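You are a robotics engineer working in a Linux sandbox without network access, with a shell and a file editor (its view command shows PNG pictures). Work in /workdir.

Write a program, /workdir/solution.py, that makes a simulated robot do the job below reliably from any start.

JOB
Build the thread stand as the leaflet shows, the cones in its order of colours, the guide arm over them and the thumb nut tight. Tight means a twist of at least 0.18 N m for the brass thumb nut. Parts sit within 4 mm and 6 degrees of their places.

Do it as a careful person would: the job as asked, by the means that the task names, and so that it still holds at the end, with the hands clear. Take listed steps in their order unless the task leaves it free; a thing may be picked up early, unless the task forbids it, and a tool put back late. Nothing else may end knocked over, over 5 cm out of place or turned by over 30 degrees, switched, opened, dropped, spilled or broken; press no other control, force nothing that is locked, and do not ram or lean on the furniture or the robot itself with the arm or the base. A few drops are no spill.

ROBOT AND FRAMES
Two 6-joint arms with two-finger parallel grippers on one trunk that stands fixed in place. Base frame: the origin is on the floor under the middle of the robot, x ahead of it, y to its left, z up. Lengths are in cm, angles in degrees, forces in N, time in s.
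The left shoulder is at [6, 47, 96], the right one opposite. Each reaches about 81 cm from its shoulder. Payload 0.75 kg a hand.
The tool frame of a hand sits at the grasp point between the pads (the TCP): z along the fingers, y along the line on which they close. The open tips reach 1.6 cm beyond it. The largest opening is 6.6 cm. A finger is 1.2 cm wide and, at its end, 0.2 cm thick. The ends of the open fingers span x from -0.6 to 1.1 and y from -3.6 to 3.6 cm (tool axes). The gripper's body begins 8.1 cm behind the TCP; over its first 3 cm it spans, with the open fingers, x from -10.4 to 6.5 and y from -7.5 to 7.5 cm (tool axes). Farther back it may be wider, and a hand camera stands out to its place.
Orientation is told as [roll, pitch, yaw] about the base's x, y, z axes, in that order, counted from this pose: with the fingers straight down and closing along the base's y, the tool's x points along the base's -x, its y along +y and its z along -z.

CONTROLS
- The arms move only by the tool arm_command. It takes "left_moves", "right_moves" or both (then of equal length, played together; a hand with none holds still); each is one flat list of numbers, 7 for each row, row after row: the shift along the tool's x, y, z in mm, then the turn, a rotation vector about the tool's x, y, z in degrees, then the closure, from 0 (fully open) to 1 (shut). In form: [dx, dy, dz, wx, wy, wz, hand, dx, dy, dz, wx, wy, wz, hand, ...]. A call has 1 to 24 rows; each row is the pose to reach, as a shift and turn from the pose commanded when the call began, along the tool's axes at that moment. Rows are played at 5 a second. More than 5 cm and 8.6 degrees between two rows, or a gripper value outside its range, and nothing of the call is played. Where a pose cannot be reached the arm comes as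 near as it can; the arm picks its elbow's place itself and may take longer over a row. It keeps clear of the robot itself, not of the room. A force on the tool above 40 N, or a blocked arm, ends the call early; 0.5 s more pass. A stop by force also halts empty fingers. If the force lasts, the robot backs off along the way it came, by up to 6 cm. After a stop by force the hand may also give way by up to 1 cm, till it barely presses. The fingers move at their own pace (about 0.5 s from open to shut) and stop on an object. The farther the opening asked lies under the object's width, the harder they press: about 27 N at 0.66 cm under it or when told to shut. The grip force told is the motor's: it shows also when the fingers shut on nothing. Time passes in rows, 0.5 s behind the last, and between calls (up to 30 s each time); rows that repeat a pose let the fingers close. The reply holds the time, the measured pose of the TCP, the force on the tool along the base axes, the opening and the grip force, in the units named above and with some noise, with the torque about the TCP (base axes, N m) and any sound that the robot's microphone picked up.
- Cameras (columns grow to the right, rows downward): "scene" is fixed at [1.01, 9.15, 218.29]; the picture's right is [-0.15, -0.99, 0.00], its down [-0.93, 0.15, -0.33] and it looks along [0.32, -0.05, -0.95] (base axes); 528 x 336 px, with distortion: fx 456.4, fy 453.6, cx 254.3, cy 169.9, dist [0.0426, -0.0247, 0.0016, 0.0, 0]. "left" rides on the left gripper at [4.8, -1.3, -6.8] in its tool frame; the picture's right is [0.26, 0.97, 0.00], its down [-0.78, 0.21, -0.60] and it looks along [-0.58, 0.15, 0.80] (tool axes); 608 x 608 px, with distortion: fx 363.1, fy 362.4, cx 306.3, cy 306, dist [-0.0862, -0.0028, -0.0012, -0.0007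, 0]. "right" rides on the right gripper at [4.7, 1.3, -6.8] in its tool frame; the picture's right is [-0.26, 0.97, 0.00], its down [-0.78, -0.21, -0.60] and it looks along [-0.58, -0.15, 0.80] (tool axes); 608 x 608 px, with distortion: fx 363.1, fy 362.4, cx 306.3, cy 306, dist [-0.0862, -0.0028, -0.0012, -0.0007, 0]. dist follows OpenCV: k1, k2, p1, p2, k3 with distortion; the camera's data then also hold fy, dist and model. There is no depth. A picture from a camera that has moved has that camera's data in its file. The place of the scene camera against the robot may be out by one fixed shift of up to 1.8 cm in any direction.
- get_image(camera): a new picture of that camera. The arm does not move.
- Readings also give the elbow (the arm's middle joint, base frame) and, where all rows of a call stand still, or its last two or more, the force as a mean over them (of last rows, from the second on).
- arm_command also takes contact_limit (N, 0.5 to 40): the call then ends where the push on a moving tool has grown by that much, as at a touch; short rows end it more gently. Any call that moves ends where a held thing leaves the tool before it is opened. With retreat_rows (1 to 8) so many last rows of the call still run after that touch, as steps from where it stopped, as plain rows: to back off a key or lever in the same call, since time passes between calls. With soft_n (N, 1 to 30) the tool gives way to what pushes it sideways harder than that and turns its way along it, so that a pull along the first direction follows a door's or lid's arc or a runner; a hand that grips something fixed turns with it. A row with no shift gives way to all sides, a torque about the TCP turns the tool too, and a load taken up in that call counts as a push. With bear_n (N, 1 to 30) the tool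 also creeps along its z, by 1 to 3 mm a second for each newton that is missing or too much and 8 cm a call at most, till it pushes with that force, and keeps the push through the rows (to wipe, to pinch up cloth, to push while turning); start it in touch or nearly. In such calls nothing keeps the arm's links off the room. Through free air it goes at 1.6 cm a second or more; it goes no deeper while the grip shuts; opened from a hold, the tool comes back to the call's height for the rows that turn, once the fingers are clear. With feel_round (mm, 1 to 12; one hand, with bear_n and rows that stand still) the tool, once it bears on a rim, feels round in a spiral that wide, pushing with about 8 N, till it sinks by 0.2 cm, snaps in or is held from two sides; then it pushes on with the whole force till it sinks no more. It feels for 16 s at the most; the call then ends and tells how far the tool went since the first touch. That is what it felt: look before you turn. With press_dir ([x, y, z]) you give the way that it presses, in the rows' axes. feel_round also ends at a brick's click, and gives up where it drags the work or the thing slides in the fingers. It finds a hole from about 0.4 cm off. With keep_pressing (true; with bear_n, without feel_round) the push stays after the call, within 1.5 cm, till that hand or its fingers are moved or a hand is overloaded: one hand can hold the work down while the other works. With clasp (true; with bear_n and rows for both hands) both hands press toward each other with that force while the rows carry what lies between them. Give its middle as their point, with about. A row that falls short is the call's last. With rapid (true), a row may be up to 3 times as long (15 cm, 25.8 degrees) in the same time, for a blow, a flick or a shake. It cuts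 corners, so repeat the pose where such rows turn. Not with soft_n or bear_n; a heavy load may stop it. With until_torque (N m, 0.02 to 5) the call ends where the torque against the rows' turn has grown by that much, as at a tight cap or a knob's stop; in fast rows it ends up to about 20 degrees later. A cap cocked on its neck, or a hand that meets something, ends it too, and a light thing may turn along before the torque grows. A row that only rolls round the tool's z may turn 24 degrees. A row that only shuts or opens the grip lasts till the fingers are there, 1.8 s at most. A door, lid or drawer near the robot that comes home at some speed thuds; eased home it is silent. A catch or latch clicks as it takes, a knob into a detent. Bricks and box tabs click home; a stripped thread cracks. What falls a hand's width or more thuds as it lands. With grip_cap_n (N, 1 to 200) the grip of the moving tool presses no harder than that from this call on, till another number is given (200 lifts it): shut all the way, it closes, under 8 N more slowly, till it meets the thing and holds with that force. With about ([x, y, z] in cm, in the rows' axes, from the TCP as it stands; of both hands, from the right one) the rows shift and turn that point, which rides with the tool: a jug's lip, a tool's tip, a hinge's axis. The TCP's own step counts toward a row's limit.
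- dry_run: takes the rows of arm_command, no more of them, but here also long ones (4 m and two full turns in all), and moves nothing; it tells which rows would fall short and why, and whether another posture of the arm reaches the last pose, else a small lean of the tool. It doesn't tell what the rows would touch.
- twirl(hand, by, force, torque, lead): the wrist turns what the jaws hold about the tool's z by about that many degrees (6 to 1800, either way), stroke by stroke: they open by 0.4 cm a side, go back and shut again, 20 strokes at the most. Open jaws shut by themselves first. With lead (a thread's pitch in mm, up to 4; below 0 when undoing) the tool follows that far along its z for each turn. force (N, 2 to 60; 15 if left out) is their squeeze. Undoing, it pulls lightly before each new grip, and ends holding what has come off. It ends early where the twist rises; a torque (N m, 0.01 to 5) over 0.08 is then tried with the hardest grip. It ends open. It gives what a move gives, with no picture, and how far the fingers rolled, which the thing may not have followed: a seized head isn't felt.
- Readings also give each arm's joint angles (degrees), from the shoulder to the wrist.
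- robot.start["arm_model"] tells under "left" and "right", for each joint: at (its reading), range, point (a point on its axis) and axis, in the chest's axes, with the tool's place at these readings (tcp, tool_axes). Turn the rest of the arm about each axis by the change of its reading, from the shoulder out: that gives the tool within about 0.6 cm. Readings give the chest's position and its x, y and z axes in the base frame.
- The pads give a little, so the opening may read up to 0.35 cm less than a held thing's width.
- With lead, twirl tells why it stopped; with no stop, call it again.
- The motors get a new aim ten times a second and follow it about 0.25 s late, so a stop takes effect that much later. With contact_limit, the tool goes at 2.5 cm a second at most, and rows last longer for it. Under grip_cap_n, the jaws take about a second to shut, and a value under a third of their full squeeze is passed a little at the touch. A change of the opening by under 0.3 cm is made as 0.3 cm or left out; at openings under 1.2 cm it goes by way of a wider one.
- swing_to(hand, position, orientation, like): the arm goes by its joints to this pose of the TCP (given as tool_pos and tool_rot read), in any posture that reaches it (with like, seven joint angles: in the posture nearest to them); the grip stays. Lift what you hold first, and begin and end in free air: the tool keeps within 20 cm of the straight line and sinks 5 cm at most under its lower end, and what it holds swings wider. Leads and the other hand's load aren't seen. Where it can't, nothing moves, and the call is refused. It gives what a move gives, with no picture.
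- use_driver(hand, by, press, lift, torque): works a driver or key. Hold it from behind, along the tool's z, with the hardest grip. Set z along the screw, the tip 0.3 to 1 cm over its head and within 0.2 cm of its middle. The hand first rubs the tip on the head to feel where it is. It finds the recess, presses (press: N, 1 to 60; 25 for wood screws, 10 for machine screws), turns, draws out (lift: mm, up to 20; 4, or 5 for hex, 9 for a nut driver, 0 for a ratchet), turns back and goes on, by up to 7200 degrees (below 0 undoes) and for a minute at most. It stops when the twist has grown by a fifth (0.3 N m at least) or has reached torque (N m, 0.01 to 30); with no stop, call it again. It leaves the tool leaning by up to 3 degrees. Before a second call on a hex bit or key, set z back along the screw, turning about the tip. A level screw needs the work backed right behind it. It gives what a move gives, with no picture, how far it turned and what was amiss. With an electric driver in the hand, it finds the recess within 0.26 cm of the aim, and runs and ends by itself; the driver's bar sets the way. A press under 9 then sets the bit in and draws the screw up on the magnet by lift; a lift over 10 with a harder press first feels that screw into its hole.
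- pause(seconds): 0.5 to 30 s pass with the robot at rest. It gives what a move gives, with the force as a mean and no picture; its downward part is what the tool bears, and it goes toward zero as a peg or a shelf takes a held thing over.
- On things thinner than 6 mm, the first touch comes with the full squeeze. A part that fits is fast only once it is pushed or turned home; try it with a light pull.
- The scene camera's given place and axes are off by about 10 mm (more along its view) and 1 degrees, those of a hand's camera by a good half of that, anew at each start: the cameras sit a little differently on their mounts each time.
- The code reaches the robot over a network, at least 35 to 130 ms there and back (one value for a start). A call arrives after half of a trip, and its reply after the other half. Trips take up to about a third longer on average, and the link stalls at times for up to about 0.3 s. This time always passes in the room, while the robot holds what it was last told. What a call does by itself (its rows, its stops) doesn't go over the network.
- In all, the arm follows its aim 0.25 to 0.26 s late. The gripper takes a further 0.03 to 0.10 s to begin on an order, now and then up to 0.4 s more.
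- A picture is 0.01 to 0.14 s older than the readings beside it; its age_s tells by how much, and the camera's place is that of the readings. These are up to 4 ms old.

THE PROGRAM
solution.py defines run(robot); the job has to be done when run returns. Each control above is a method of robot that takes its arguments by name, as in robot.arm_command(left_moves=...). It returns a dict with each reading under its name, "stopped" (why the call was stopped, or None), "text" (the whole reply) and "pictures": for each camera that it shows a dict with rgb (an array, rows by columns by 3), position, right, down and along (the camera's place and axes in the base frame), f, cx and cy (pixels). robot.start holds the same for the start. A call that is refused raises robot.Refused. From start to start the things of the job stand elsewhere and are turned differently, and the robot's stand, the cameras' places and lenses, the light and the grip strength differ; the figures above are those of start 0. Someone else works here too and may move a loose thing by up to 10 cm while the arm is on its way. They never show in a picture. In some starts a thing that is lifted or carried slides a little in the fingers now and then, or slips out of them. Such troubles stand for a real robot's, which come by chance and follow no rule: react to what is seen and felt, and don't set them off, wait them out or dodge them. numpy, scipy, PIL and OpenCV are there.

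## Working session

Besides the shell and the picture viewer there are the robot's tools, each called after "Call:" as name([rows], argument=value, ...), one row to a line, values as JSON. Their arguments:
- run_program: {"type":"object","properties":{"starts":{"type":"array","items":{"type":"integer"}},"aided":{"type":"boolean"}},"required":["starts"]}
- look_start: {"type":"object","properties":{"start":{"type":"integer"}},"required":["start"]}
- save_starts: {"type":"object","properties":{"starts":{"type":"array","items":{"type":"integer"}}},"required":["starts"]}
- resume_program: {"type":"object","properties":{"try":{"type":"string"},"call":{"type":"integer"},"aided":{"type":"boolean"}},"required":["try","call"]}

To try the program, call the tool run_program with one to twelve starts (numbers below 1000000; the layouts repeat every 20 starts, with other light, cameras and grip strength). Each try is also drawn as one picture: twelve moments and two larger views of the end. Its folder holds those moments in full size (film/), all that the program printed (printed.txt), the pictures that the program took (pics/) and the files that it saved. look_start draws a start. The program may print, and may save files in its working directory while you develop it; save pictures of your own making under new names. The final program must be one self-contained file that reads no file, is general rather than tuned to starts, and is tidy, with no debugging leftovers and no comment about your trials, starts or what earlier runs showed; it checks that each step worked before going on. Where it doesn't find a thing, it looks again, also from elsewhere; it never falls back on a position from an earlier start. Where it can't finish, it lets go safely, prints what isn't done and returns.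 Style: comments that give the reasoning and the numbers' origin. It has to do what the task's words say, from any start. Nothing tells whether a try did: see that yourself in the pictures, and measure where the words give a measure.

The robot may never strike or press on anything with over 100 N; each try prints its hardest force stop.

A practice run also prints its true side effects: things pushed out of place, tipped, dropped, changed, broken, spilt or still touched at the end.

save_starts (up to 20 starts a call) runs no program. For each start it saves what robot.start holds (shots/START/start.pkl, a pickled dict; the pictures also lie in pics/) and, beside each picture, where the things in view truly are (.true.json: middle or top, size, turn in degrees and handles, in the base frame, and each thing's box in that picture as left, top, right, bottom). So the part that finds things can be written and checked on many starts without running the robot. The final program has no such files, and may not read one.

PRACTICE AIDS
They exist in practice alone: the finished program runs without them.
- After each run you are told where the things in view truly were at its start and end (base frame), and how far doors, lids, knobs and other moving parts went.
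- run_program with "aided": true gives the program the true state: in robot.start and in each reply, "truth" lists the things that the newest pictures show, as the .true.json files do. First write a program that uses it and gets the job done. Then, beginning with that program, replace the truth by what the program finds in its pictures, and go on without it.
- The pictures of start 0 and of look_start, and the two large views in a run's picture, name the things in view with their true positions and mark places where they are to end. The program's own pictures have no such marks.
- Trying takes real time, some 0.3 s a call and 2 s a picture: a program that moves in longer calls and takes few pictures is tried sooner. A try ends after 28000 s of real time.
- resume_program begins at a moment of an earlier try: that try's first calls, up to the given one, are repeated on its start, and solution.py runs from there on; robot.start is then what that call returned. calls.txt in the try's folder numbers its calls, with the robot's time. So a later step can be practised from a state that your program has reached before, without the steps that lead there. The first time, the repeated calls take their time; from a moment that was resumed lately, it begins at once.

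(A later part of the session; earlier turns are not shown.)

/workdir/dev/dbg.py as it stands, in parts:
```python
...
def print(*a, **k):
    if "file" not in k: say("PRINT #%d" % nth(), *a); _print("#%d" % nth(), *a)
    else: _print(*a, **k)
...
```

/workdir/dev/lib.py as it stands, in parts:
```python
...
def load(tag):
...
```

```bash
cd /workdir; export OMP_NUM_THREADS=1 OPENBLAS_NUM_THREADS=1; cat > dev/t5.py <<'EOF'
import glob,pickle,sys,os,re
import numpy as np
for d in sorted(glob.glob('/workdir/runs/'+sys.argv[1]+'*')):
    if not os.path.exists(d+'/log.pkl'): continue
    log=[l for l in pickle.load(open(d+'/log.pkl','rb')) if 'refused' not in l[2]]
    txt=open(d+'/dbg.txt').read()
    cks=dict((a,int(b)) for a,b in re.findall(r'CHECKPOINT (\w+) call (\d+)',txt))
    print(os.path.basename(d),cks.get('arm'),cks.get('nut'),cks.get('tighten'), re.findall(r'SPANNER.*',txt))
    out=[];prev=None
    for i,(n,k,r) in enumerate(log):
        T={t['name']:t for t in r.get('truth') or []}
        if 'thread guide arm' in T and 'square mast' in T and T['thread guide arm']['centre'][2]>93 and i>cks['arm']:
            m=(T['square mast']['yaw']+45)%90-45; g=T['thread guide arm']['yaw']+90
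            if (m,g)!=prev and abs(g)<20: out.append('%d:%.0f/%.0f'%(i,m,g))
            prev=(m,g)
    print('   ',' '.join(out))
EOF
python dev/t5.py 028; python dev/t5.py 027
```

```text
028_start100 551 594 631 ['SPANNER right 50 [65.03 52.78 40.53 28.28 16.03]']
    567:0/19 568:0/1 579:0/2 581:0/1 584:0/2 590:0/0 655:-1/-1 657:0/0 658:-1/-1 659:0/0 665:-1/-1 667:0/0 674:-1/-1 677:0/0 683:-2/-2 685:-1/-1 692:-3/-3 694:-2/-2 703:-3/-3 705:-2/-2 720:-3/-3 721:-2/-2 728:-3/-3 730:-2/-2 737:-1/-1 738:-2/-2 740:-1/-1 747:-2/-2 748:-1/-1 755:0/0 756:-2/-2 760:-1/-1 766:-2/-2 774:-3/-3 775:-2/-2 777:-3/-3 778:-2/-2 785:-3/-3 786:-2/-2 792:-1/-1 794:-2/-2 803:-2/-4 804:-3/-4 805:-2/-2 807:-1/-1 812:-2/-2 816:-1/-1 821:-2/-2 824:-1/-1 831:-3/-3 832:-2/-2 834:-3/-2 835:-2/-2 843:-3/-3 844:-2/-2 850:-3/-3 851:-2/-2 863:-3/-3 864:-2/-2 877:-1/-1 880:0/0 897:-1/-1 898:0/0 899:-1/-1 906:0/0 907:-1/-1 918:-2/-2 919:-1/-1 927:0/0 928:-2/-2 929:-1/-1 930:0/0 935:-1/-1 936:-3/-7 937:-1/-5 938:-2/-6 939:-1/-1 940:0/0 948:-1/-1 950:0/0 955:-1/-2 956:-3/-7 957:-1/-5 959:0/0 960:1/1 961:0/0 969:-1/-1 971:0/0 976:-1/-1 977:0/0 978:-1/-1 984:0/0 985:-1/-1 986:0/0 987:-2/-2 988:-1/-1 994:0/0 995:-1/-1 998:0/0 1005:-1/-1 1006:0/0 1014:-2/-2 1015:0/0 1033:-1/-1 1034:0/0 1040:0/-1 1041:-2/-2 1043:-1/-2 1048:-1/-1 1049:-1/-2 1051:-1/-1 1052:0/-1 1058:-1/-1 1059:-1/-2 1062:0/-1 1067:-1/-2 1068:-2/-3 1069:-3/-5 1070:-4/-5 1071:-2/-3 1072:0/-1 1077:-3/-4 1078:-4/-5 1079:-3/-4 1081:-1/-2 1086:0/-2 1087:-2/-4 1088:-4/-5 1089:-3/-4 1091:-1/-2 1092:0/-1 1098:-3/-4 1099:-4/-5 1100:-3/-5 1101:-3/-4 1102:-1/-2 1103:0/-1
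028_start103 600 651 1081 ['SPANNER right 50 [68.99 54.99 40.99 26.99 12.99]', 'SPANNER right 50 [65.39 53.14 40.89 28.64 16.39]']
    614:0/8 615:0/0 623:0/1 624:0/0 625:0/1 647:0/0 720:-1/-1 722:0/0 723:-1/-1 724:0/0 730:-1/-1 731:-2/-2 734:-1/-1 739:-2/-2 748:-1/-1 749:-2/-2 753:0/0 757:0/-1 758:-2/-2 766:-1/-1 767:-2/-2 769:-3/-3 771:-2/-2 779:-3/-3 780:-2/-2 788:-3/-3 789:-2/-2 793:-1/-1 794:-2/-2 797:-3/-3 798:-2/-2 808:-1/-1 813:-3/-7 814:-4/-8 815:-3/-6 816:-2/-6 817:-1/-1 818:1/1 825:-3/-3 826:-2/-2 836:-3/-3 837:-2/-2 842:-1/-1 843:-2/-2 861:-1/-1 862:-3/-3 863:-2/-2 864:-3/-3 865:-2/-2 872:-1/-1 873:-2/-2 883:-1/-1 890:-2/-2 898:-1/-1 899:-2/-2 919:-3/-3 920:-2/-2 926:-1/-1 928:-2/-2 930:-1/-1 936:-2/-2 937:-1/-1 939:-2/-2 940:-1/-1 944:-2/-2 973:-1/-1 974:-2/-2 975:-3/-3 976:-2/-2 982:-1/-4 984:-2/-5 985:-2/-2 986:-1/-1 992:-2/-2 1001:0/0 1002:-1/-1 1003:-2/-2 1013:-1/-1 1020:0/0 1021:-3/-3 1022:-2/-2 1023:-1/-1 1031:-2/-2 1032:-1/-1 1033:-2/-2 1045:-1/-1 1050:-2/-2 1051:-1/-1 1052:-2/-2 1054:-1/-1 1062:-2/-2 1063:-2/-3 1069:-2/-2 1070:-1/-2 1071:-2/-3 1079:-1/-2 1108:0/-1 1109:-1/-2 1110:-1/-3 1111:-2/-3 1112:-2/-4 1113:-2/-3 1118:-3/-5 1119:-4/-5 1121:-3/-5 1122:0/-2 1128:0/-1 1129:-4/-5 1130:-3/-5 1131:-4/-5 1132:-3/-5 1133:-1/-2 1134:0/-2 1139:-4/-5 1140:-3/-5 1142:-3/-4 1143:0/-2 1149:-4/-5 1150:-3/-5 1153:-1/-2 1154:0/-2
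028_start105 532 644 709 ['SPANNER left 28 [  15.71    0.84  -14.04  -28.91  -43.79  -58.66  -73.54  -88.41 -103.29]']
    549:2/0 550:2/-1 553:2/0 554:2/-1 555:2/0 558:2/-1 559:2/0 560:-1/-1 563:-1/0 571:0/-2 579:0/-3 603:0/-1 640:0/0 745:-1/-1 749:-2/-2 750:-1/-1 758:-2/-2 762:-1/-1 771:-2/-2 778:-1/-1 785:-2/-2 788:-1/-1 789:0/0 792:-1/-1 793:0/0 798:-1/-1 800:0/0 801:-1/-1 803:-2/-2 804:-1/-1 810:0/0 811:-1/-1 813:-2/-2 837:-1/-1 838:-2/-2 839:-3/-3 840:-2/-2 845:-1/-1 851:0/0 852:-1/-1 853:-2/-2 857:-1/-1 858:-2/-2 859:-1/-1 867:-2/-2 870:-1/-1 871:0/0 879:-1/-1 886:0/0 893:-2/-2 894:-1/-1 895:-2/-2 896:-1/-1 900:0/0 906:-2/-2 908:-3/-3 910:-2/-2 913:-1/-1 914:0/0 920:-1/-1 925:0/0 932:-1/-1 935:0/0 945:-1/0 946:-1/-1 950:0/0 959:-1/-1 960:-2/-2 963:-1/-1 966:0/0 972:-1/-1 976:0/-1 977:0/0 979:-1/-2 980:-1/-1 984:0/-1 985:-3/-3 987:-3/-4 988:-3/-3 989:0/-1 995:0/0 996:-3/-4 997:-3/-3 998:-3/-4 999:-3/-3 1000:0/-1 1005:0/0 1006:-3/-4 1007:-3/-3 1008:-3/-4 1009:0/-1 1010:0/0 1016:0/-1 1017:-3/-4 1018:-3/-3 1019:-3/-4 1020:-3/-3 1021:-1/-1
028_start106 520 602 638 ['SPANNER left 43 [ 12.09  -1.04 -14.16 -27.29 -40.41 -53.54 -66.66 -79.79 -92.91]']
    571:0/0 572:0/-1 585:0/-2 588:0/-3 595:-1/-4 598:0/0 675:1/1 676:-1/-1 678:-2/-2 681:-1/-1 683:-2/-2 701:-1/-1 702:-2/-2 723:-1/-1 730:-2/-2 732:-1/-1 735:-2/-2 737:-1/-1 743:-2/-2 746:-1/-1 747:-2/-2 749:-1/-1 750:-2/-2 756:-3/-3 757:-2/-2 760:-1/-1 761:-2/-2 773:-1/-1 774:-2/-2 785:-1/-1 790:0/0 796:-1/-1 800:-2/-2 801:-1/-1 809:-3/-3 810:-2/-2 822:-1/-1 823:-2/-2 842:-1/-1 844:-2/-2 851:-3/-3 852:-2/-2 863:-3/-3 864:-2/-2 867:-3/-3 868:-2/-2 871:-1/-1 876:-2/-2 878:-1/-1 879:-2/-2 894:-3/-3 897:-2/-2 918:-1/-1 920:-2/-2 929:0/0 930:-2/-2 931:-3/-3 932:-2/-3 933:-2/-2 934:-2/-3 935:-2/-2 936:-2/-3 939:-2/-2 943:-3/-3 944:-2/-3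 945:-2/-5 946:-3/-6 947:-3/-7 951:-1/-5 958:-3/-7 959:-4/-10 960:-3/-9 962:-1/-7 963:0/-6 969:-3/-10 970:-4/-10 971:-2/-9 973:0/-6 979:-3/-9 983:0/-6
028_start112 524 575 618 ['SPANNER left 50 [  2.28 -12.89 -28.05 -43.22 -58.39 -73.55 -88.72]']
    540:0/-10 541:0/1 544:0/0 547:0/1 565:0/2 568:0/1 571:0/0 651:-1/-1 652:-2/-2 655:-1/-1 662:-3/-3 663:-2/-2 667:-3/-3 668:-2/-2 675:-3/-3 676:-2/-2 678:-3/-3 679:-2/-2 686:-1/-1 687:-2/-2 690:-1/-1 694:0/0 695:-2/-2 698:-1/-1 699:-2/-2 707:-3/-3 708:-2/-2 718:-3/-3 719:-2/-2 734:-3/-3 735:-2/-2 742:-3/-3 743:-2/-2 744:-1/-1 745:-2/-2 756:-1/-1 758:-2/-2 759:-1/-1 764:-2/-2 765:-3/-3 767:-1/-1 769:-2/-2 776:-3/-3 777:-2/-2 781:-3/-3 782:-2/-2 788:-3/-3 789:-3/-2 790:-2/-2 793:-3/-3 794:-2/-2 803:-3/-3 805:-2/-2 806:-1/-1 811:-2/-2 812:-3/-3 813:-2/-2 814:-1/-1 815:-2/-2 823:-3/-3 825:-2/-2 834:-3/-3 836:-2/-2 844:-3/-3 847:-2/-2 849:-3/-3 850:-2/-2 859:-3/-3 861:-2/-2 870:-3/-3 871:-2/-2 877:-3/-3 878:-2/-2 882:-3/-3 883:-2/-2 890:-3/-3 891:-2/-2 893:-3/-3 894:-2/-2 900:-2/-3 901:-2/-2 904:-2/-3 905:-2/-2 910:-3/-3 911:-2/-3 914:-3/-3 915:-4/-4 916:-1/-2 922:-3/-4 923:-4/-5 924:-3/-4 925:-4/-4 926:-1/-2 932:-3/-4 933:-4/-4 934:-3/-4 935:-4/-4 936:-1/-2 937:-1/-1 942:-3/-4 943:-4/-4 944:-3/-4 946:-1/-2
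028_start114 471 515 561 ['SPANNER left 28 [  16.63    1.75  -13.12  -28.    -42.87  -57.75  -72.62  -87.5  -102.37]']
    489:0/-1 493:0/0 501:0/1 511:0/0 598:-2/-2 600:-1/-1 602:-2/-2 610:-1/-1 611:-2/-2 613:-3/-3 614:-2/-2 615:-1/-1 616:-2/-2 623:-1/-1 624:-3/-2 625:-2/-2 626:-3/-3 627:-2/-2 628:0/0 631:-1/-1 637:-2/-2 642:-1/-1 650:-3/-3 653:-2/-2 654:-1/-1 655:0/0 657:-1/-1 665:-2/-2 666:-1/-1 668:0/0 669:-1/-1 678:-2/-2 679:-3/-7 680:-1/-5 681:-2/-6 682:-1/-5 683:1/-3 684:0/0 692:-1/-1 695:0/0 701:-1/-1 704:0/0 705:-1/-1 714:-2/-2 718:-1/-1 727:-2/-2 735:0/0 741:-1/-1 747:0/0 754:-2/-2 756:-1/-1 758:-2/-6 760:-1/-1 761:0/0 767:-1/-1 771:0/0 780:-1/0 781:-1/-1 784:0/0 794:-1/-1 796:-2/-2 798:-1/-1 799:0/0 812:-1/-1 813:0/0 821:-2/-2 822:-1/-1 823:-1/-2 824:-2/-2 825:-1/-2 828:-1/-1 829:0/0 835:-1/-2 836:-2/-2 840:-3/-4 841:-1/-1 847:-3/-3 848:-3/-4 849:-3/-3 851:-1/-1 857:-1/-2 858:-3/-3 862:0/-1 863:0/0 867:0/-1 868:-3/-3 872:0/-1 877:-1/-1 878:-3/-3 882:0/0 888:-3/-3 892:0/0 898:-3/-3 901:-2/-2 902:1/1 903:0/0 908:-3/-3 909:-2/-3 910:-3/-4 911:-2/-2 912:1/1
028_start115 470 521 558 ['SPANNER right 28 [ 89.54  76.41  63.29  50.16  37.04  23.91  10.79  -2.34 -15.46]']
    484:0/1 500:0/0 507:0/-1 517:0/0 596:-1/-1 602:0/0 609:-1/-1 621:-2/-2 628:-1/-1 634:-2/-2 641:0/0 648:-1/-1 650:-2/-2 666:-1/-1 668:0/0 675:-1/-1 678:-2/-2 686:-1/-1 687:-2/-2 691:-1/-1 695:0/0 701:-1/-1 703:0/0 705:-1/-1 713:0/0 714:-1/-1 718:-2/-2 720:-1/-1 726:0/0 727:-1/-1 728:-2/-2 739:-1/-1 741:-2/-2 744:-1/-1 745:-2/-2 747:-1/-1 748:0/0 754:-1/-1 758:-2/-2 760:-1/-1 770:0/0 771:-2/-2 772:-1/-1 773:-2/-2 774:-1/-1 779:0/0 780:-1/-1 784:-2/-2 792:0/0 793:-1/-1 796:-2/-2 799:-1/-1 800:-2/-2 805:-1/-1 807:-2/-2 818:0/0 819:-1/-1 823:-2/-2 831:0/0 832:-1/-1 834:0/0 835:-1/-1 836:-2/-2 840:-1/-1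 848:-1/-2 849:-1/-1 850:-2/-2 852:-2/-3 853:-2/-2 858:-1/-2 860:-1/-3 861:-1/-2 862:-2/-3 863:-2/-4 866:-1/-2 867:0/-2 871:0/-1 872:-2/-3 873:-2/-4 874:-2/-3 875:0/-1 882:-2/-3 883:-2/-4 885:0/-1 892:-2/-3 893:-2/-4 895:0/-1
028_start116 462 508 546 ['SPANNER left 36 [  19.47    5.47   -8.53  -22.53  -36.53  -50.53  -64.53  -78.53  -92.53 -106.53]']
    478:0/0 486:0/1 490:0/2 491:0/1 501:0/2 504:0/0 587:-1/-1 589:-2/-2 590:-1/-1 591:0/0 594:-1/-1 601:-2/-2 603:-1/-1 614:-2/-2 620:-1/-1 629:-2/-2 633:-1/-1 636:-2/-2 637:0/0 642:-2/-2 648:-1/-1 651:0/0 656:-1/-1 658:-2/-2 659:-1/-1 660:0/0 661:-1/-1 663:0/0 671:-1/-1 673:-2/-2 676:-1/-1 683:0/0 684:-1/-1 685:-2/-2 688:-3/-3 689:-2/-2 692:-1/-1 698:-2/-2 699:-3/-3 700:-2/-2 703:-1/-1 705:-2/-2 706:-1/-1 713:-2/-2 717:0/0 718:-1/-1 727:-2/-2 732:-1/-1 736:0/0 741:-2/-2 743:-1/-1 748:0/0 755:-1/-1 756:-2/-2 758:-1/-1 759:-2/-2 763:-1/-1 769:-2/-2 776:-1/-1 778:0/0 784:-2/-2 786:-3/-3 787:-2/-3 788:-3/-5 789:-2/-5 791:-1/-1 792:-1/-2 793:-1/-1 798:-2/-2 800:-1/-1 802:0/0 803:-1/-1 804:-2/-2 806:-1/-1 812:-1/0 813:-1/-1 816:0/-1 817:0/0 818:-1/-1 827:1/2 828:-2/-2 829:-3/-2 830:-3/-6 831:-4/-11 832:-2/-8 833:0/-6 838:-3/-10 839:-3/-9 841:-2/-8 842:0/-6 848:-3/-10 850:-4/-10 851:-3/-9 852:0/-7 853:0/-6 858:-4/-10 859:-3/-9 860:-4/-10 861:-3/-9 862:0/-6
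028_start118 479 528 564 ['SPANNER right 36 [95.63 81.63 67.63 53.63 39.63 25.63 11.63 -2.37]']
    496:1/-10 497:1/-1 502:1/0 506:1/-1 509:1/1 521:1/2 524:0/0 599:-2/-2 604:-1/-1 605:-2/-2 610:0/0 611:-2/-2 614:0/0 615:-2/-2 618:-1/-1 623:-2/-2 626:-1/-1 627:-2/-2 634:0/0 635:-1/-1 637:-2/-2 638:-1/-1 639:-2/-2 646:-1/-1 648:-2/-2 650:-1/-1 651:-2/-2 654:-1/-1 660:-2/-2 665:-1/-1 666:0/0 671:-2/-2 675:-1/-1 676:-2/-2 682:-1/-1 683:-2/-2 686:-1/-1 687:-2/-2 688:-1/-1 690:0/0 696:-1/-1 697:-2/-4 698:-1/-4 699:-2/-2 700:-1/-1 702:-2/-2 703:0/0 708:-2/-2 712:-1/-1 713:-2/-2 719:0/0 720:-2/-2 721:-1/-1 722:-2/-2 724:-1/-1 733:-2/-2 738:-1/-1 743:0/0 744:-1/-1 745:-2/-2 748:-1/-1 749:-2/-2 756:-1/-1 757:-2/-2 760:-1/-1 761:-2/-2 763:-1/-1 768:-2/-2 770:-1/-1 771:-2/-2 774:-1/-1 775:0/0 780:-1/-1 781:-2/-2 785:-1/-1 786:-2/-2 796:-1/-1 804:-2/-2 806:-1/-1 808:-2/-2 810:-1/-1 815:0/0 816:-1/-1 817:-2/-2 818:-1/-1 819:-2/-2 820:-1/-1 822:-2/-2 827:-1/-1 828:-2/-2 831:-1/-1 832:-2/-2 833:-1/-1 834:-2/-2 835:-1/-1 841:-2/-2 843:-1/-1 847:-1/-2 848:-1/-1 853:0/-1 854:-2/-3 855:-1/-2 858:-2/-3 861:0/-2 866:-1/-3 867:-2/-4 868:-2/-5 870:0/-2 877:-2/-5 881:0/-2 887:-2/-5 891:0/-2 897:-2/-5 901:0/-2
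028_start119 484 525 560 ['SPANNER left 36 [  8.51  -5.49 -19.49 -33.49 -47.49 -61.49 -75.49 -89.49]']
    498:0/5 499:0/0 502:0/1 504:0/0 507:0/1 518:0/2 521:0/0 595:-2/-2 597:-1/-1 602:0/0 607:-1/-1 610:0/0 611:-1/-1 612:0/0 619:-1/-1 622:-2/-2 625:-1/-1 631:-2/-2 632:-1/-1 633:-2/-2 634:-1/-1 643:-2/-2 646:-1/-1 655:-2/-2 656:-1/-1 657:-2/-2 658:-1/-1 668:-2/-2 669:-1/-1 671:0/0 674:-1/-1 683:-2/-2 686:0/0 692:-2/-2 696:-1/-1 704:-2/-2 705:-1/-1 708:0/0 721:-1/-1 723:0/0 730:-1/-1 732:-1/0 733:0/0 736:-1/-1 741:0/0 743:-1/-1 745:0/0 755:-1/-1 759:-2/-2 760:-1/-1 761:0/0 767:-1/-1 772:0/0 780:-1/-1 781:-2/-2 782:-1/-1 786:0/0 792:-1/-1 794:-2/-2 795:-1/-1 798:0/0 804:-1/-1 810:0/0 817:-1/-1 819:0/0 830:-1/-1 831:0/0 842:-1/-1 843:-2/-2 845:-1/-1 846:-1/-2 847:-1/-1 848:0/-1 849:0/0 854:0/-1 855:-1/-1 856:-1/-2 858:0/-1 867:-2/-3 871:0/-1 877:-2/-3 878:-2/-4 881:-1/-2 882:0/-1 886:0/-2 887:-2/-4 891:-1/-2 892:0/-2 898:-2/-4 900:-2/-3 901:-2/-4 902:0/-1
027_start44 477 537 574 ['SPANNER left 36 [ -1.7  -16.87 -32.03 -47.2  -62.37 -77.53 -92.7 ]']
    491:0/-2 494:0/-3 495:0/-2 504:0/-1 505:0/-2 506:0/-1 512:0/0 514:0/-1 517:0/0 530:0/1 533:0/0 604:-1/-1 605:-2/-2 607:-1/-1 615:-2/-2 618:-1/-1 619:-2/-2 642:-1/-1 648:-2/-2 650:-1/-1 659:-2/-2 660:-1/-1 661:-2/-2 664:-1/-1 670:-2/-2 671:-3/-3 672:-2/-2 680:-1/-1 681:-2/-2 686:-1/-1 692:-2/-2 697:-1/-1 703:-2/-2 708:-1/-1 715:-2/-2 721:0/0 726:-2/-2 727:-1/-1 731:0/0 737:-1/-1 747:0/0 748:-1/-1 750:-2/-2 751:-1/-1 758:0/0 759:-2/-2 762:-1/-1 770:-2/-2 772:-1/-1 787:0/0 792:-2/-2 794:-1/-1 803:-2/-2 804:-1/-1 808:0/0 814:-1/-1 815:-2/-2 816:-1/-1 817:0/0 819:-1/-1 824:0/0 825:-1/-1 828:0/0 830:-1/-1 835:0/0 836:-2/-2 839:0/0 841:0/-1 842:0/0 847:-2/-2 848:-1/-1 849:-2/-2 850:0/0 851:-1/-1 852:-1/-2 858:-2/-3 859:-2/-2 862:-2/-3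 863:-3/-4 864:-2/-2 868:-2/-3 869:-4/-5 870:-4/-4 871:-3/-4 872:-4/-4 873:-1/-2 874:-1/-1 879:-4/-5 880:-3/-4 881:-4/-5 882:-3/-4 883:0/-1 889:-4/-5 890:-3/-4 891:-4/-5 892:-3/-4 893:0/-1 899:-4/-5 900:-3/-4 901:-4/-5 902:-3/-4 903:0/-1
027_start53 479 656 697 ['SPANNER left 36 [ -0.41 -15.58 -30.75 -45.91 -61.08 -76.25 -91.41]']
    500:0/-4 501:0/-7 504:0/-6 517:0/-5 611:0/-2 623:0/-1 624:0/-2 628:0/-1 649:0/0 727:-1/-1 738:-2/-2 741:-3/-3 742:-2/-2 748:-1/-1 749:-2/-2 751:-3/-3 753:-2/-2 766:-1/-1 772:-2/-2 775:-3/-3 777:-2/-2 783:-3/-3 784:-2/-2 786:-3/-3 787:-2/-2 794:-3/-3 795:-2/-2 799:-1/-1 806:-2/-2 807:-1/-1 809:-2/-2 811:-1/-1 817:-2/-2 818:-1/-1 822:0/0 828:-1/-1 829:-2/-2 833:0/0 840:-1/-1 842:0/0 843:-1/-1 844:0/0 850:-1/-1 864:-2/-2 866:-2/-1 867:0/0 874:-1/-1 878:0/0 887:-1/-1 888:0/0 896:-3/-7 897:-6/-10 898:0/0 899:0/-1 900:0/0 920:-1/-1 921:0/0 931:-1/-1 933:0/0 940:-1/-1 941:-2/-6 944:-3/-6 945:-1/-1 946:0/0 951:-1/-1 956:0/0 963:-2/-2 966:-1/-1 968:0/0 975:-1/-1 976:0/0 977:-2/-2 978:0/-1 980:0/0 985:0/-1 986:-1/-2 990:0/-1 998:-2/-3 999:-3/-4 1002:-1/-2 1008:-4/-5 1009:-3/-4 1010:-4/-5 1011:-3/-4 1012:-1/-2 1019:-4/-5 1020:-3/-4 1021:-4/-5 1022:-3/-4 1023:-1/-2 1029:-4/-5 1030:-3/-5 1031:-4/-5 1032:-3/-5 1033:-1/-2
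```

```bash
cd /workdir; cat src/d_belief.py src/e_scene.py
```

```text
# ---------------------------------------------------------------------------------------------
# Belief: one Kalman filter over the arms' errors and the poses of all things.
# Its frame is the robot's base frame, lowered so that the bench's top is z = 0.
# ---------------------------------------------------------------------------------------------

BENCH_HEIGHT, BENCH_HEIGHT_DOUBT = 74.0, 2.0  # a desk's height; the first picture of the base measures it


class Belief:
    def __init__(self):
        self.cov, self.owners = np.zeros((0, 0)), []

    def enrol(self, owner, size):
        owner.slot = slice(len(self.cov), len(self.cov) + size)
        self.cov = np.pad(self.cov, (0, size))
        self.owners.append(owner)

    def drop_last(self):
        kept = self.owners.pop().slot.start
        self.cov = self.cov[:kept, :kept].copy()

    def renew(self, slot, cov, link=None):
        """Give a slot a new value: `link` @ state plus noise of covariance `cov`."""
        link = np.zeros((len(cov), len(self.cov))) if link is None else link
        across = link @ self.cov
        self.cov[slot, :], self.cov[:, slot] = across, across.T
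        self.cov[slot, slot] = across @ link.T + cov

    def blank(self):
        return np.zeros((6, len(self.cov)))

    def absorb(self, relation, seen, information, pull):
        """Take in that a shape was `seen` at a pose; `relation` tells the expected pose and its slope."""
        done = np.zeros(len(self.cov))
        for _ in range(3):  # the first errors are degrees large, so the step is taken anew from where it led
            expected, slope = relation()
            across = self.cov @ slope.T
            gain = across @ np.linalg.inv(np.eye(6) + information @ slope @ across)
            step = gain @ (pull + information @ (twist_between(expected, seen) + slope @ done)) - done
            for owner in self.owners:
                owner.nudge(step[owner.slot])
            done += step
        self.cov -= gain @ information @ across.T
        self.cov = (self.cov + self.cov.T) / 2


def held_against(frame, reference):
    """A relation for Belief.absorb: a frame's pose, told as if the reference stayed where it is now."""
    was = reference()[0]

    def relation():
        (place, slope), (now, reference_slope) = frame(), reference()
        return was @ inv(now) @ place, slope - carried(reference_slope, place[:3, 3] - now[:3, 3])

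    return relation


class Thing:
    """Something on the bench or in a hand; `place` is then its pose in that hand's frame."""

    def __init__(self, belief, kind, place, doubt, link=None):
        self.belief, self.kind, self.place = belief, kind, place
        self.holder, self.seat, self.hue = None, None, np.zeros(3)
        self.sightings, self.misses = 0, 0
        belief.enrol(self, 6)
        belief.renew(self.slot, doubt, None if link is None else np.pad(link, ((0, 0), (0, 6))))

    def nudge(self, twist):
        self.place = nudged(self.place, twist)

    @property
    def world(self):
        return self.holder.tool @ self.place if self.holder else self.place

    def frame(self, offset=np.eye(4)):
        """The pose of a frame fixed to the thing, and how the filter's state moves it."""
        if self.holder:
            tool, slope = self.holder.frame()
            slope = carried(slope, tool[:3, :3] @ self.place[:3, 3])
        else:
            tool, slope = np.eye(4), self.belief.blank()
        slope[:, self.slot] = both_ways(tool[:3, :3])
        world = tool @ self.place
        return world @ offset, carried(slope, world[:3, :3] @ offset[:3, 3])

    def loosen(self, doubt):
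        self.belief.cov[self.slot, self.slot] += doubt

    def move_to(self, place, link, doubt):
        """Give the thing a new place, which shares the errors that `link` tells of."""
        self.place, self.holder, self.misses = place, None, 0
        self.belief.renew(self.slot, doubt, link)


class ArmModel:
    """Where a hand and its camera truly are, given what the motors read.

    The errors are joint zeros (degrees), the shift and lean of the arm's mount, a remainder that changes
    as the arm moves on, and the camera's seat. Their sizes follow the robot's data sheet."""
    ZEROS, MOUNT, REST, SEAT = slice(0, 6), slice(6, 12), slice(12, 18), slice(18, 24)
    REMAINDER = spread(0.05, 0.1)

    def __init__(self, belief, start, side):
        self.belief, self.side, self.kin = belief, side, Kinematics(start, side)
        self.errors, self.seatings = np.zeros(24), 0
        self.errors[8] = -BENCH_HEIGHT
        belief.enrol(self, 24)
        cov = np.zeros((24, 24))
        cov[self.ZEROS, self.ZEROS] = np.diag(np.array([0.9, 0.9, 0.9, 2.7, 2.7, 2.7]) ** 2)
        cov[self.MOUNT, self.MOUNT] = spread(0.4, [0.35, 0.35, 0])
        cov[self.REST, self.REST] = self.REMAINDER
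        cov[self.SEAT, self.SEAT] = spread([0.35, 0.35, 0.85], 0.35)
        belief.renew(self.slot, cov)
        self.q = np.array(start[side + "_joint angles"])[Kinematics.JOINTS]
        self.take_readings(start)
        self.pairs = [(self.reading, camera_pose(start["pictures"][side]))]  # each picture's place, with the reading before it
        self.seat = inv(self.reading) @ self.pairs[0][1]

    def nudge(self, step):
        self.errors += step

    def take_readings(self, reply):
        self.width = reply[self.side + "_width"]
        self.reading = pose(from_rpy(reply[self.side + "_tool_rot"]), reply[self.side + "_tool_pos"])
        self.read_at(self.reading, np.array(reply[self.side + "_joint angles"])[Kinematics.JOINTS])

    def read_picture(self, picture):
        """The joints creep after a move, so the reading is renewed from the camera's place in a picture. That place
        is the tool's reading moved by one offset in the tool's frame and a small one in the base frame."""
        self.pairs.append((self.reading, camera_pose(picture)))
        slopes = np.vstack([np.c_[tool[:3, :3], np.eye(3)] for tool, _ in self.pairs] + [0.1 * np.eye(6)[3:]])
        gaps = np.concatenate([(camera - tool)[:3, 3] for tool, camera in self.pairs] + [np.zeros(3)])
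        on_tool, on_base = np.split(np.linalg.lstsq(slopes, gaps, rcond=None)[0], 2)
        self.read_at(pose(None, -on_base) @ camera_pose(picture) @ inv(pose(self.seat[:3, :3], on_tool)), self.q)

    def read_at(self, reading, q):
        q = self.kin.refined(q, reading)
        # What the model leaves unexplained stays much the same nearby, and is new some 25 degrees on.
        kept = math.exp(-np.linalg.norm(q - self.q) / 25)
        rest = np.arange(self.slot.start, self.slot.stop)[self.REST]
        link = self.belief.blank()
        link[:, rest] = kept * np.eye(6)
        self.belief.renew(slice(rest[0], rest[-1] + 1), (1 - kept ** 2) * self.REMAINDER, link)
        self.errors[self.REST] *= kept
        zeros = np.arange(self.slot.start, self.slot.stop)[self.ZEROS]
        self.belief.cov[zeros, zeros] += (1 - kept) * 0.03 ** 2
        self.q = q

    def mount(self):
        about = pose(None, self.kin.shoulder)
        return nudged(about, self.errors[self.MOUNT]) @ inv(about)

    def true_pose(self, q):
        return nudged(self.mount() @ self.kin.forward(q + self.errors[self.ZEROS]), self.errors[self.REST])

    def joints_for(self, T, like=None):
        """The readings at which the tool is truly at T, or None if that is out of reach."""
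        q = self.kin.inverse(inv(self.mount()) @ nudged(T, -self.errors[self.REST]))
        if q is None:
            return None
        return (q if like is None else self.kin.nearest(q, like)) - self.errors[self.ZEROS]

    @property
    def tool(self):
        return self.true_pose(self.q)

    def frame(self):
        tool, slope = self.tool, self.belief.blank()
        slope[:, self.slot][:, self.ZEROS] = self.kin.jacobian(self.q + self.errors[self.ZEROS])
        slope[:, self.slot][:, self.MOUNT] = carried(np.eye(6), tool[:3, 3] - apply(self.mount(), self.kin.shoulder))
        slope[:, self.slot][:, self.REST] = np.eye(6)
        return tool, slope

    def camera_seat(self):
        return self.seat @ nudged(np.eye(4), self.errors[self.SEAT])

    def camera_frame(self):
        tool, slope = self.frame()
        camera = tool @ self.camera_seat()
        slope = carried(slope, camera[:3, 3] - tool[:3, 3])
        slope[:, self.slot][:, self.SEAT] = both_ways(camera[:3, :3])
        return camera, slope

    def fingers(self, tool):
        return [(shape, tool @ pose(None, [0, side * self.width / 2, 0])) for shape, side in zip(FINGERS, (1, -1))]


# ---------------------------------------------------------------------------------------------
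# The scene: finding things, and keeping track of them from picture to picture
# ---------------------------------------------------------------------------------------------

CELL = 0.4  # cm; the maps of the bench cover what the arms can reach in front of the robot
GRID = np.stack(np.meshgrid(np.arange(18, 86, CELL), np.arange(-66, 60, CELL), indexing="ij"), -1)
# For each kind that is found by its colour: how many there are, and the height at which it is widest.
SOUGHT = {BASE: (1, 1.0), RACK: (1, 2.2), CONE: (3, 4.0), DISH: (3, 0.5), SLEEVE: (3, 1.6), GUIDE: (1, 0.8), NUT: (1, 0.9)}
# How far a fitted outline may be off because the model is simpler than the thing (cm, degrees).
ROUGHNESS = {LEAFLET: spread(0.06, 0.15), CONE: spread(0.05, 0.4), RACK: spread(0.04, 0.2)}
FINE = spread(0.015, 0.08)
IN_A_HOLE = spread(0.03, [0.6, 0.6, 1.5])  # 0.3 mm of play in a hole 3 cm deep


def hue_of(tones):
    """Log colours without their brightness, as directions."""
    return unit(tones - tones.mean(-1, keepdims=True) + 1e-9)


def footprint(kind, yaw, grow=0.0):
    """The kind's solids from above as a mask on the grid's cells, with its origin in the middle."""
    half = int((np.linalg.norm(kind.shape.points[:, :2], axis=1).max() + 2.5) / CELL)
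    cells = np.stack(np.meshgrid(*[np.arange(-half, half + 1) * CELL] * 2, indexing="ij"), -1) @ rz(yaw)[:2, :2]
    gaps = [np.linalg.norm(np.maximum(np.abs(cells - frame[:2, 3]) - size[:2], 0), axis=2) - size[3] for frame, size in kind.solids]
    return (np.min(gaps, 0) <= grow).astype(np.float32)


class Shot:
    """A picture with the arm that took it, and what it showed."""

    def __init__(self, arm, view):
        self.arm, self.view, self.fits = arm, view, {}
        self.seen, self.missed = set(), set()

    @property
    def camera(self):
        return self.arm.tool @ self.arm.camera_seat()

    def pixels(self, points):
        return self.view.lens.project(apply(inv(self.camera), points))


class Scene:
    def __init__(self, belief, arms):
        self.belief, self.arms, self.things = belief, arms, []
        self.rng = np.random.default_rng(0)
        self.bench_colour, self.leaflet_hues = {}, None
        self.bare = np.zeros(GRID.shape[:2], bool)  # cells that have been seen as bare bench
        heights = np.ix_([arm.slot.start + 8 for arm in arms], [arm.slot.start + 8 for arm in arms])
        belief.cov[heights] += BENCH_HEIGHT_DOUBT ** 2

    def all(self, kind):
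        return [thing for thing in self.things if thing.kind is kind]

    def one(self, kind):
        return max(self.all(kind), key=lambda thing: thing.sightings, default=None)

    def count(self, kind):
        """How many things of a kind are accounted for."""
        return len(self.all(kind)) - len(self.strays(kind))

    def strays(self, kind):
        """Loose things that were gone when last looked for, or that only one picture has shown."""
        return [thing for thing in self.all(kind) if (thing.misses or thing.sightings < 2) and not thing.seat and not thing.holder]

    def add(self, kind, place, doubt, link=None):
        self.things.append(Thing(self.belief, kind, place, doubt, link))
        return self.things[-1]

    def unknown_solids(self):
        """What isn't modelled is given a wide berth: the wall behind the leaflet, and the gear that lies
        beyond the rack's end, which is lower than 12 cm."""
        leaflet, rack, solids = self.one(LEAFLET), self.one(RACK), []
        if leaflet:
            solids.append(cuboid(21, 60, -150, 150, 0, 100, pose(None, leaflet.place[:3, 3])))
        if rack:
            solids.append(cuboid(5, 40, -80, -19, 0, 12, pose(None, rack.place[:3, 3])))
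        return solids

    def riders(self, thing):
        return [other for other in self.things if other.seat and other.seat.parent is thing]

    def jostle(self, rod):
        """A rod that has been touched may lean by its play (0.8 degrees), and takes along what is on it."""
        link = self.belief.blank().T
        for thing in [rod] + self.riders(rod):
            link[thing.slot] = carried(np.eye(6), thing.place[:3, 3] - apply(rod.place, 1.5 * UP))
            thing.loosen(spread(0.02, [0.5, 0.5, 1.0 * bool(thing.kind.symmetry)]) * (thing is not rod))
        self.belief.cov += link @ spread(0, [0.4, 0.4, 1.5 * bool(rod.kind.symmetry)]) @ link.T

    def bed(self, rod):
        """A rod that is home has its foot in the middle of its hole's floor."""
        seat = rod.seat
        relation = held_against(rod.frame, lambda: seat.parent.frame(seat.frame))
        self.belief.absorb(relation, pose(rod.place[:3, :3], seat.place[:3, 3]), np.diag([600.0] * 3 + [0.0] * 3), np.zeros(6))

    def screens(self, shot, but=()):
        """All that can hide a thing. Margins cover what is rough in the hands' shapes and places."""
        screens = [(thing.kind.shape, thing.world, 0.03) for thing in self.things if thing not in but]
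        for arm in self.arms:
            own = arm is shot.arm
            screens += [(shape, place, 0.08 if own else 0.35) for shape, place in arm.fingers(arm.tool)]
            screens += [] if own else [(HAND, arm.tool, 0.5)]
        return screens

    def develop(self, arm, picture):
        """Make a shot of a picture: find the bench's colour in it, and mask the fingers."""
        arm.read_picture(picture)
        shot = Shot(arm, View(picture))
        view = shot.view
        ground = ring(GRID[::4, ::4].reshape(-1, 2), 0)
        ground = ground[(ground[:, 0] > 25) & (ground[:, 0] < 60) & (np.abs(ground[:, 1]) < 35)]
        ground = ground[view.inside(shot.pixels(ground))]
        ground = ground[~hidden_by(self.screens(shot), shot.camera[:3, 3], ground)]
        if len(ground) > 30:
            colours = pick(view.rgb, shot.pixels(ground)[None])[0]
            colours = colours[(colours.min(1) > 0.75 * colours.max(1)) & (colours.min(1) > 60)]
            if len(colours) > 30:
                self.bench_colour[arm] = np.median(colours, 0)
        view.bench_colour = self.bench_colour.get(arm, view.bench_colour)
        if arm.seatings < 3 and arm.width > 6:
            arm.seatings += self.seat_camera(shot)
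            view.maps.clear()
        for shape, place in arm.fingers(arm.tool):
            for _, _, corners in shape.pieces:
                between = np.vstack([corners + s * (np.roll(corners, 4, 0) - corners) for s in (0, 0.25, 0.5)])
                cv2.fillConvexPoly(view.free, cv2.convexHull(shot.pixels(apply(place, between)).astype(np.int32)), 0)
        view.free = cv2.erode(view.free, np.ones((7, 7)))
        return shot

    def fit(self, shot, frame, shape, paint, screens, roughness):
        """Fit a shape at `frame`; gives the fit and a function that takes it into the belief."""
        relation = held_against(frame, shot.arm.camera_frame)
        place, slope = relation()
        fit = Fit(shot.view, shot.camera, shape, paint, place, slope @ self.belief.cov @ slope.T + roughness, screens, self.rng)

        def accept(worth=1.0):
            damping = worth * np.linalg.inv(np.eye(6) + fit.information @ roughness)
            self.belief.absorb(relation, fit.place, damping @ fit.information, damping @ fit.pull)

        return fit, accept

    def seat_camera(self, shot):
        """The open fingers, in the camera's own picture, tell how it sits on the hand."""
        shape = Shape()
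        for tip, side in zip(FINGER_TIPS, (1, -1)):
            shape.loft(np.reshape(tip.pieces[0][2], (2, 4, 3)) + [0, side * shot.arm.width / 2, 0], skip=(0,))
        fit, accept = self.fit(shot, shot.arm.frame, shape, "black", [], spread(0.06, 0.4))
        shot.fits["fingers"] = fit
        if fit.support > 0.6 and fit.contrast > 0.6:
            accept()
            return True
        return False

    def fit_thing(self, shot, thing, screens):
        return self.fit(shot, thing.frame, thing.kind.shape, thing.kind.paint, screens, ROUGHNESS.get(thing.kind, FINE))

    def has_jumped(self, shots, thing, jumps):
        """Grant the least of the `jumps`, each a doubt, with which the thing fits clearly better in some picture."""
        def fits(jump):
            thing.loosen(jump)
            found = [self.fit_thing(shot, thing, self.screens(shot, [thing]))[0] for shot in shots]
            thing.loosen(-jump)
            return found

        best, granted = fits(0), None
        for jump in jumps:
            if all(fit.support > 0.6 and fit.surprise < 3 for fit in best if fit.in_view):
                break
            wider = fits(jump)
            if any(new.support > 0.5 and (new.evidence > 1.2 * old.evidence + 1.5 or old.surprise > 4) for old, new in zip(best, wider)):
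                best, granted = wider, jump
        if granted is not None:
            thing.loosen(granted)
        return granted is not None

    def measure(self, shot, thing, strict=False, worth=1.0):
        """Look for a thing where it is expected. A thing that is new has to show more plainly."""
        kind = thing.kind
        screens = self.screens(shot, [thing] + [stray for stray in self.strays(kind) if strict and stray.misses])
        fit, accept = self.fit_thing(shot, thing, screens)
        shot.fits[thing] = fit
        if strict:
            plain = fit.support > 0.55 and fit.contrast > (0.3 if kind is LEAFLET else 0.45) and fit.share > 0.55
            plain = plain and (kind in (BASE, LEAFLET) or self.stands_free(thing, fit.place))
        else:
            plain = fit.support > 0.5 or (fit.support > 0.4 and (fit.contrast > 0.4 or not kind.paint))
        # A wide search finds a few edges anywhere; it has to rest on a good part of the thing, or on a close view.
        if plain and fit.surprise < 5 and (fit.blur < 8 or fit.share > 0.3 or fit.edges.weight.sum() > 35):
            accept(worth)
            shot.seen.add(thing)
            thing.sightings, thing.misses = thing.sightings + 1, 0
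            if kind is CONE:
                thing.hue = thing.hue + self.hue_at(shot, apply(thing.world, np.outer(np.arange(2, 7.5, 0.5), UP)), screens)
            return True
        if fit.in_view and fit.share > 0.55:
            shot.missed.add(thing)
            thing.misses += 1
        return False

    def stands_free(self, thing, place):
        """No thing can be where another one is."""
        others = Room(self, [other for other in self.things if other is thing or other.misses], surroundings=False)
        points = apply(place, thing.kind.shape.points[::3])
        return np.quantile(others.distances(np.c_[points, np.zeros(len(points))]), 0.1) > 0.05

    @staticmethod
    def hue_at(shot, points, screens):
        """The sum of the hues at those of the points that are in plain view."""
        px = shot.pixels(points)
        plain = shot.view.inside(px) & ~hidden_by(screens, shot.camera[:3, 3], points)
        return plain @ hue_of(pick(shot.view.balanced(), px[None])[0])

    def track(self, shot):
        """Big fixed things go first: they pin the camera down, which narrows the search for the rest."""
        order = {BASE: 0, RACK: 1, LEAFLET: 3, SPINDLE: 4, MAST: 4}
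        for thing in sorted(self.things, key=lambda thing: order.get(thing.kind, 2)):
            if not thing.holder:
                self.measure(shot, thing)

    def from_above(self, shot, height, image):
        """An image laid onto the level plane at a height, and where that plane is in plain view."""
        px = shot.pixels(np.dstack([GRID, np.full(GRID.shape[:2], height)]))
        return pick(image, px), pick(shot.view.free, px) * shot.view.inside(px)

    def guesses(self, shot, kind):
        """Poses at which a patch of the kind's colour has about its footprint, the best first."""
        height = SOUGHT[kind][1]
        paint, clear = self.from_above(shot, height, shot.view.paint(kind.paint))
        cells = np.argwhere(clear * paint > 0.2)
        known = [(thing.kind.shape, thing.world, 0.3) for thing in self.things if thing.seat or thing.holder or not thing.misses]
        taken = cells[hidden_by(known, shot.camera[:3, 3], ring(GRID[tuple(cells.T)], height))]
        clear[tuple(taken.T)] = 0
        evidence = (2 * paint - 1) * clear
        yaws = np.arange(0, kind.symmetry or 1, 6)
        scores = []
        for yaw in yaws:
            inner, outer = footprint(kind, yaw, -0.3 * (not kind.symmetry)), footprint(kind, yaw, 2.2) - footprint(kind, yaw, 0.9)
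            scores.append(cv2.filter2D(evidence, -1, 0.6 * inner / inner.sum() - 0.4 * outer / outer.sum(), borderType=cv2.BORDER_CONSTANT))
        scores, found = np.array(scores), []
        while len(found) < SOUGHT[kind][0] + 3 and scores.max() > 0.4:
            k, i, j = np.unravel_index(scores.argmax(), scores.shape)
            found.append(pose(rz(yaws[k]), [*GRID[i, j], 0]))
            near = np.linalg.norm(GRID - GRID[i, j], axis=2) < max(kind.shape.radius * 0.8, 2)
            scores[np.abs(wrapped(yaws - yaws[k])) < 40] *= ~near
        return found

    def discover(self, shot, kind):
        """Add the things of a kind that this picture shows and that aren't known yet."""
        for guess in self.guesses(shot, kind):
            if len(self.all(kind)) == SOUGHT[kind][0] and not set(self.strays(kind)) - shot.seen:
                break
            # The guess was made through this camera, so it shares the camera's errors.
            camera, slope = shot.arm.camera_frame()
            link = carried(slope, guess[:3, 3] - camera[:3, 3])
            ray = guess[:3, 3] - camera[:3, 3]
            link[:2] -= np.outer(ray[:2] / ray[2], link[2])
            link[2:5] = 0
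            link[5] *= bool(kind.symmetry)
            reach = 0.4 + 0.2 * kind.shape.radius
            self.try_out(shot, kind, guess, spread([reach, reach, 0.01], [0.1, 0.1, 5 * bool(kind.symmetry)]), link)

    def try_out(self, shot, kind, place, doubt, link):
        """Test a guess. If all of its kind are known already, it is the nearest one that went missing."""
        trial = self.add(kind, place, doubt, link)
        found = self.measure(shot, trial, strict=True)
        if found and len(self.all(kind)) <= SOUGHT.get(kind, (1,))[0]:
            return
        self.things.remove(trial)
        shot.missed.discard(trial)
        shot.seen.discard(trial)
        if found:
            thing = min((stray for stray in self.strays(kind) if stray not in shot.seen),
                        key=lambda stray: (not stray.misses, np.linalg.norm(stray.place[:3, 3] - trial.place[:3, 3])))
            turn = wrapped(bearing(thing.place[:3, 0]) - bearing(trial.place[:3, 0]))
            thing.move_to(*trial.frame(pose(rz(turn - wrapped(turn, kind.symmetry or 360)))), np.zeros((6, 6)))
            thing.hue, shot.fits[thing] = trial.hue, shot.fits[trial]
            shot.seen.add(thing)
            shot.missed.discard(thing)
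            for rider in self.riders(thing):
                rider.move_to(*rider.seat.linked(), IN_A_HOLE)
        self.belief.drop_last()

    def map_bench(self, shot):
        """Note where the picture shows bare bench: grey, and neither much lighter nor darker than the rest."""
        tone, clear = self.from_above(shot, 0.0, shot.view.balanced())
        self.bare |= (clear > 0.9) & (np.ptp(tone, axis=2) < 0.09) & (tone.mean(2) > -0.35) & (tone.mean(2) < 0.12)

    def take_in(self, shot):
        """All that is done with any picture: track what is known, and look for what is missing."""
        self.track(shot)
        for kind, (count, _) in SOUGHT.items():
            if (kind is BASE or self.all(BASE)) and self.count(kind) < count:
                self.discover(shot, kind)
            if kind is BASE and self.all(BASE) and not self.all(LEAFLET):
                # The leaflet stands behind the base, facing the robot.
                place, link = self.one(BASE).frame(pose(None, [11, 0, 0]))
                self.try_out(shot, LEAFLET, place, spread([2.5, 6, 0.01], [0.1, 0.1, 2.5]), link)
        if self.all(BASE):
            self.map_bench(shot)
        if self.leaflet_hues is None and self.one(LEAFLET) in shot.seen:
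            self.read_leaflet(shot)

    def read_leaflet(self, shot):
        """The cones are the three big patches of colour in the drawing of the finished stand, lower left."""
        left, up = np.meshgrid(np.arange(18, 3, -0.1), np.arange(8, 1.5, -0.1))
        leaflet = self.one(LEAFLET)
        points = apply(leaflet.place @ LEAFLET_FACE, np.dstack([0 * left, left, up]))
        px = shot.pixels(points)
        if not (shot.view.inside(px).all() and pick(shot.view.free, px).min() > 0.5) or hidden_by(
                self.screens(shot, [leaflet]), shot.camera[:3, 3], points[::8, ::8].reshape(-1, 3)).any():
            return
        tone = pick(shot.view.balanced(), px)
        tone -= np.median(tone, (0, 1))  # the paper's own tint
        mask = cv2.erode((np.ptp(tone, axis=2) > 0.45).astype(np.uint8), np.ones((3, 3)))
        _, labels, stats, middles = cv2.connectedComponentsWithStats(mask)
        areas = np.r_[stats[1:, cv2.CC_STAT_AREA], 0, 0, 0, 0]
        largest = np.argsort(-areas)[:4]
        if areas[largest[2]] > max(100, 2 * areas[largest[3]]):  # 1 square cm; a drawn cone has about 3
            patches = sorted(largest[:3] + 1, key=lambda label: middles[label, 0])
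            self.leaflet_hues = [unit(hue_of(tone[labels == label]).sum(0)) for label in patches]
```

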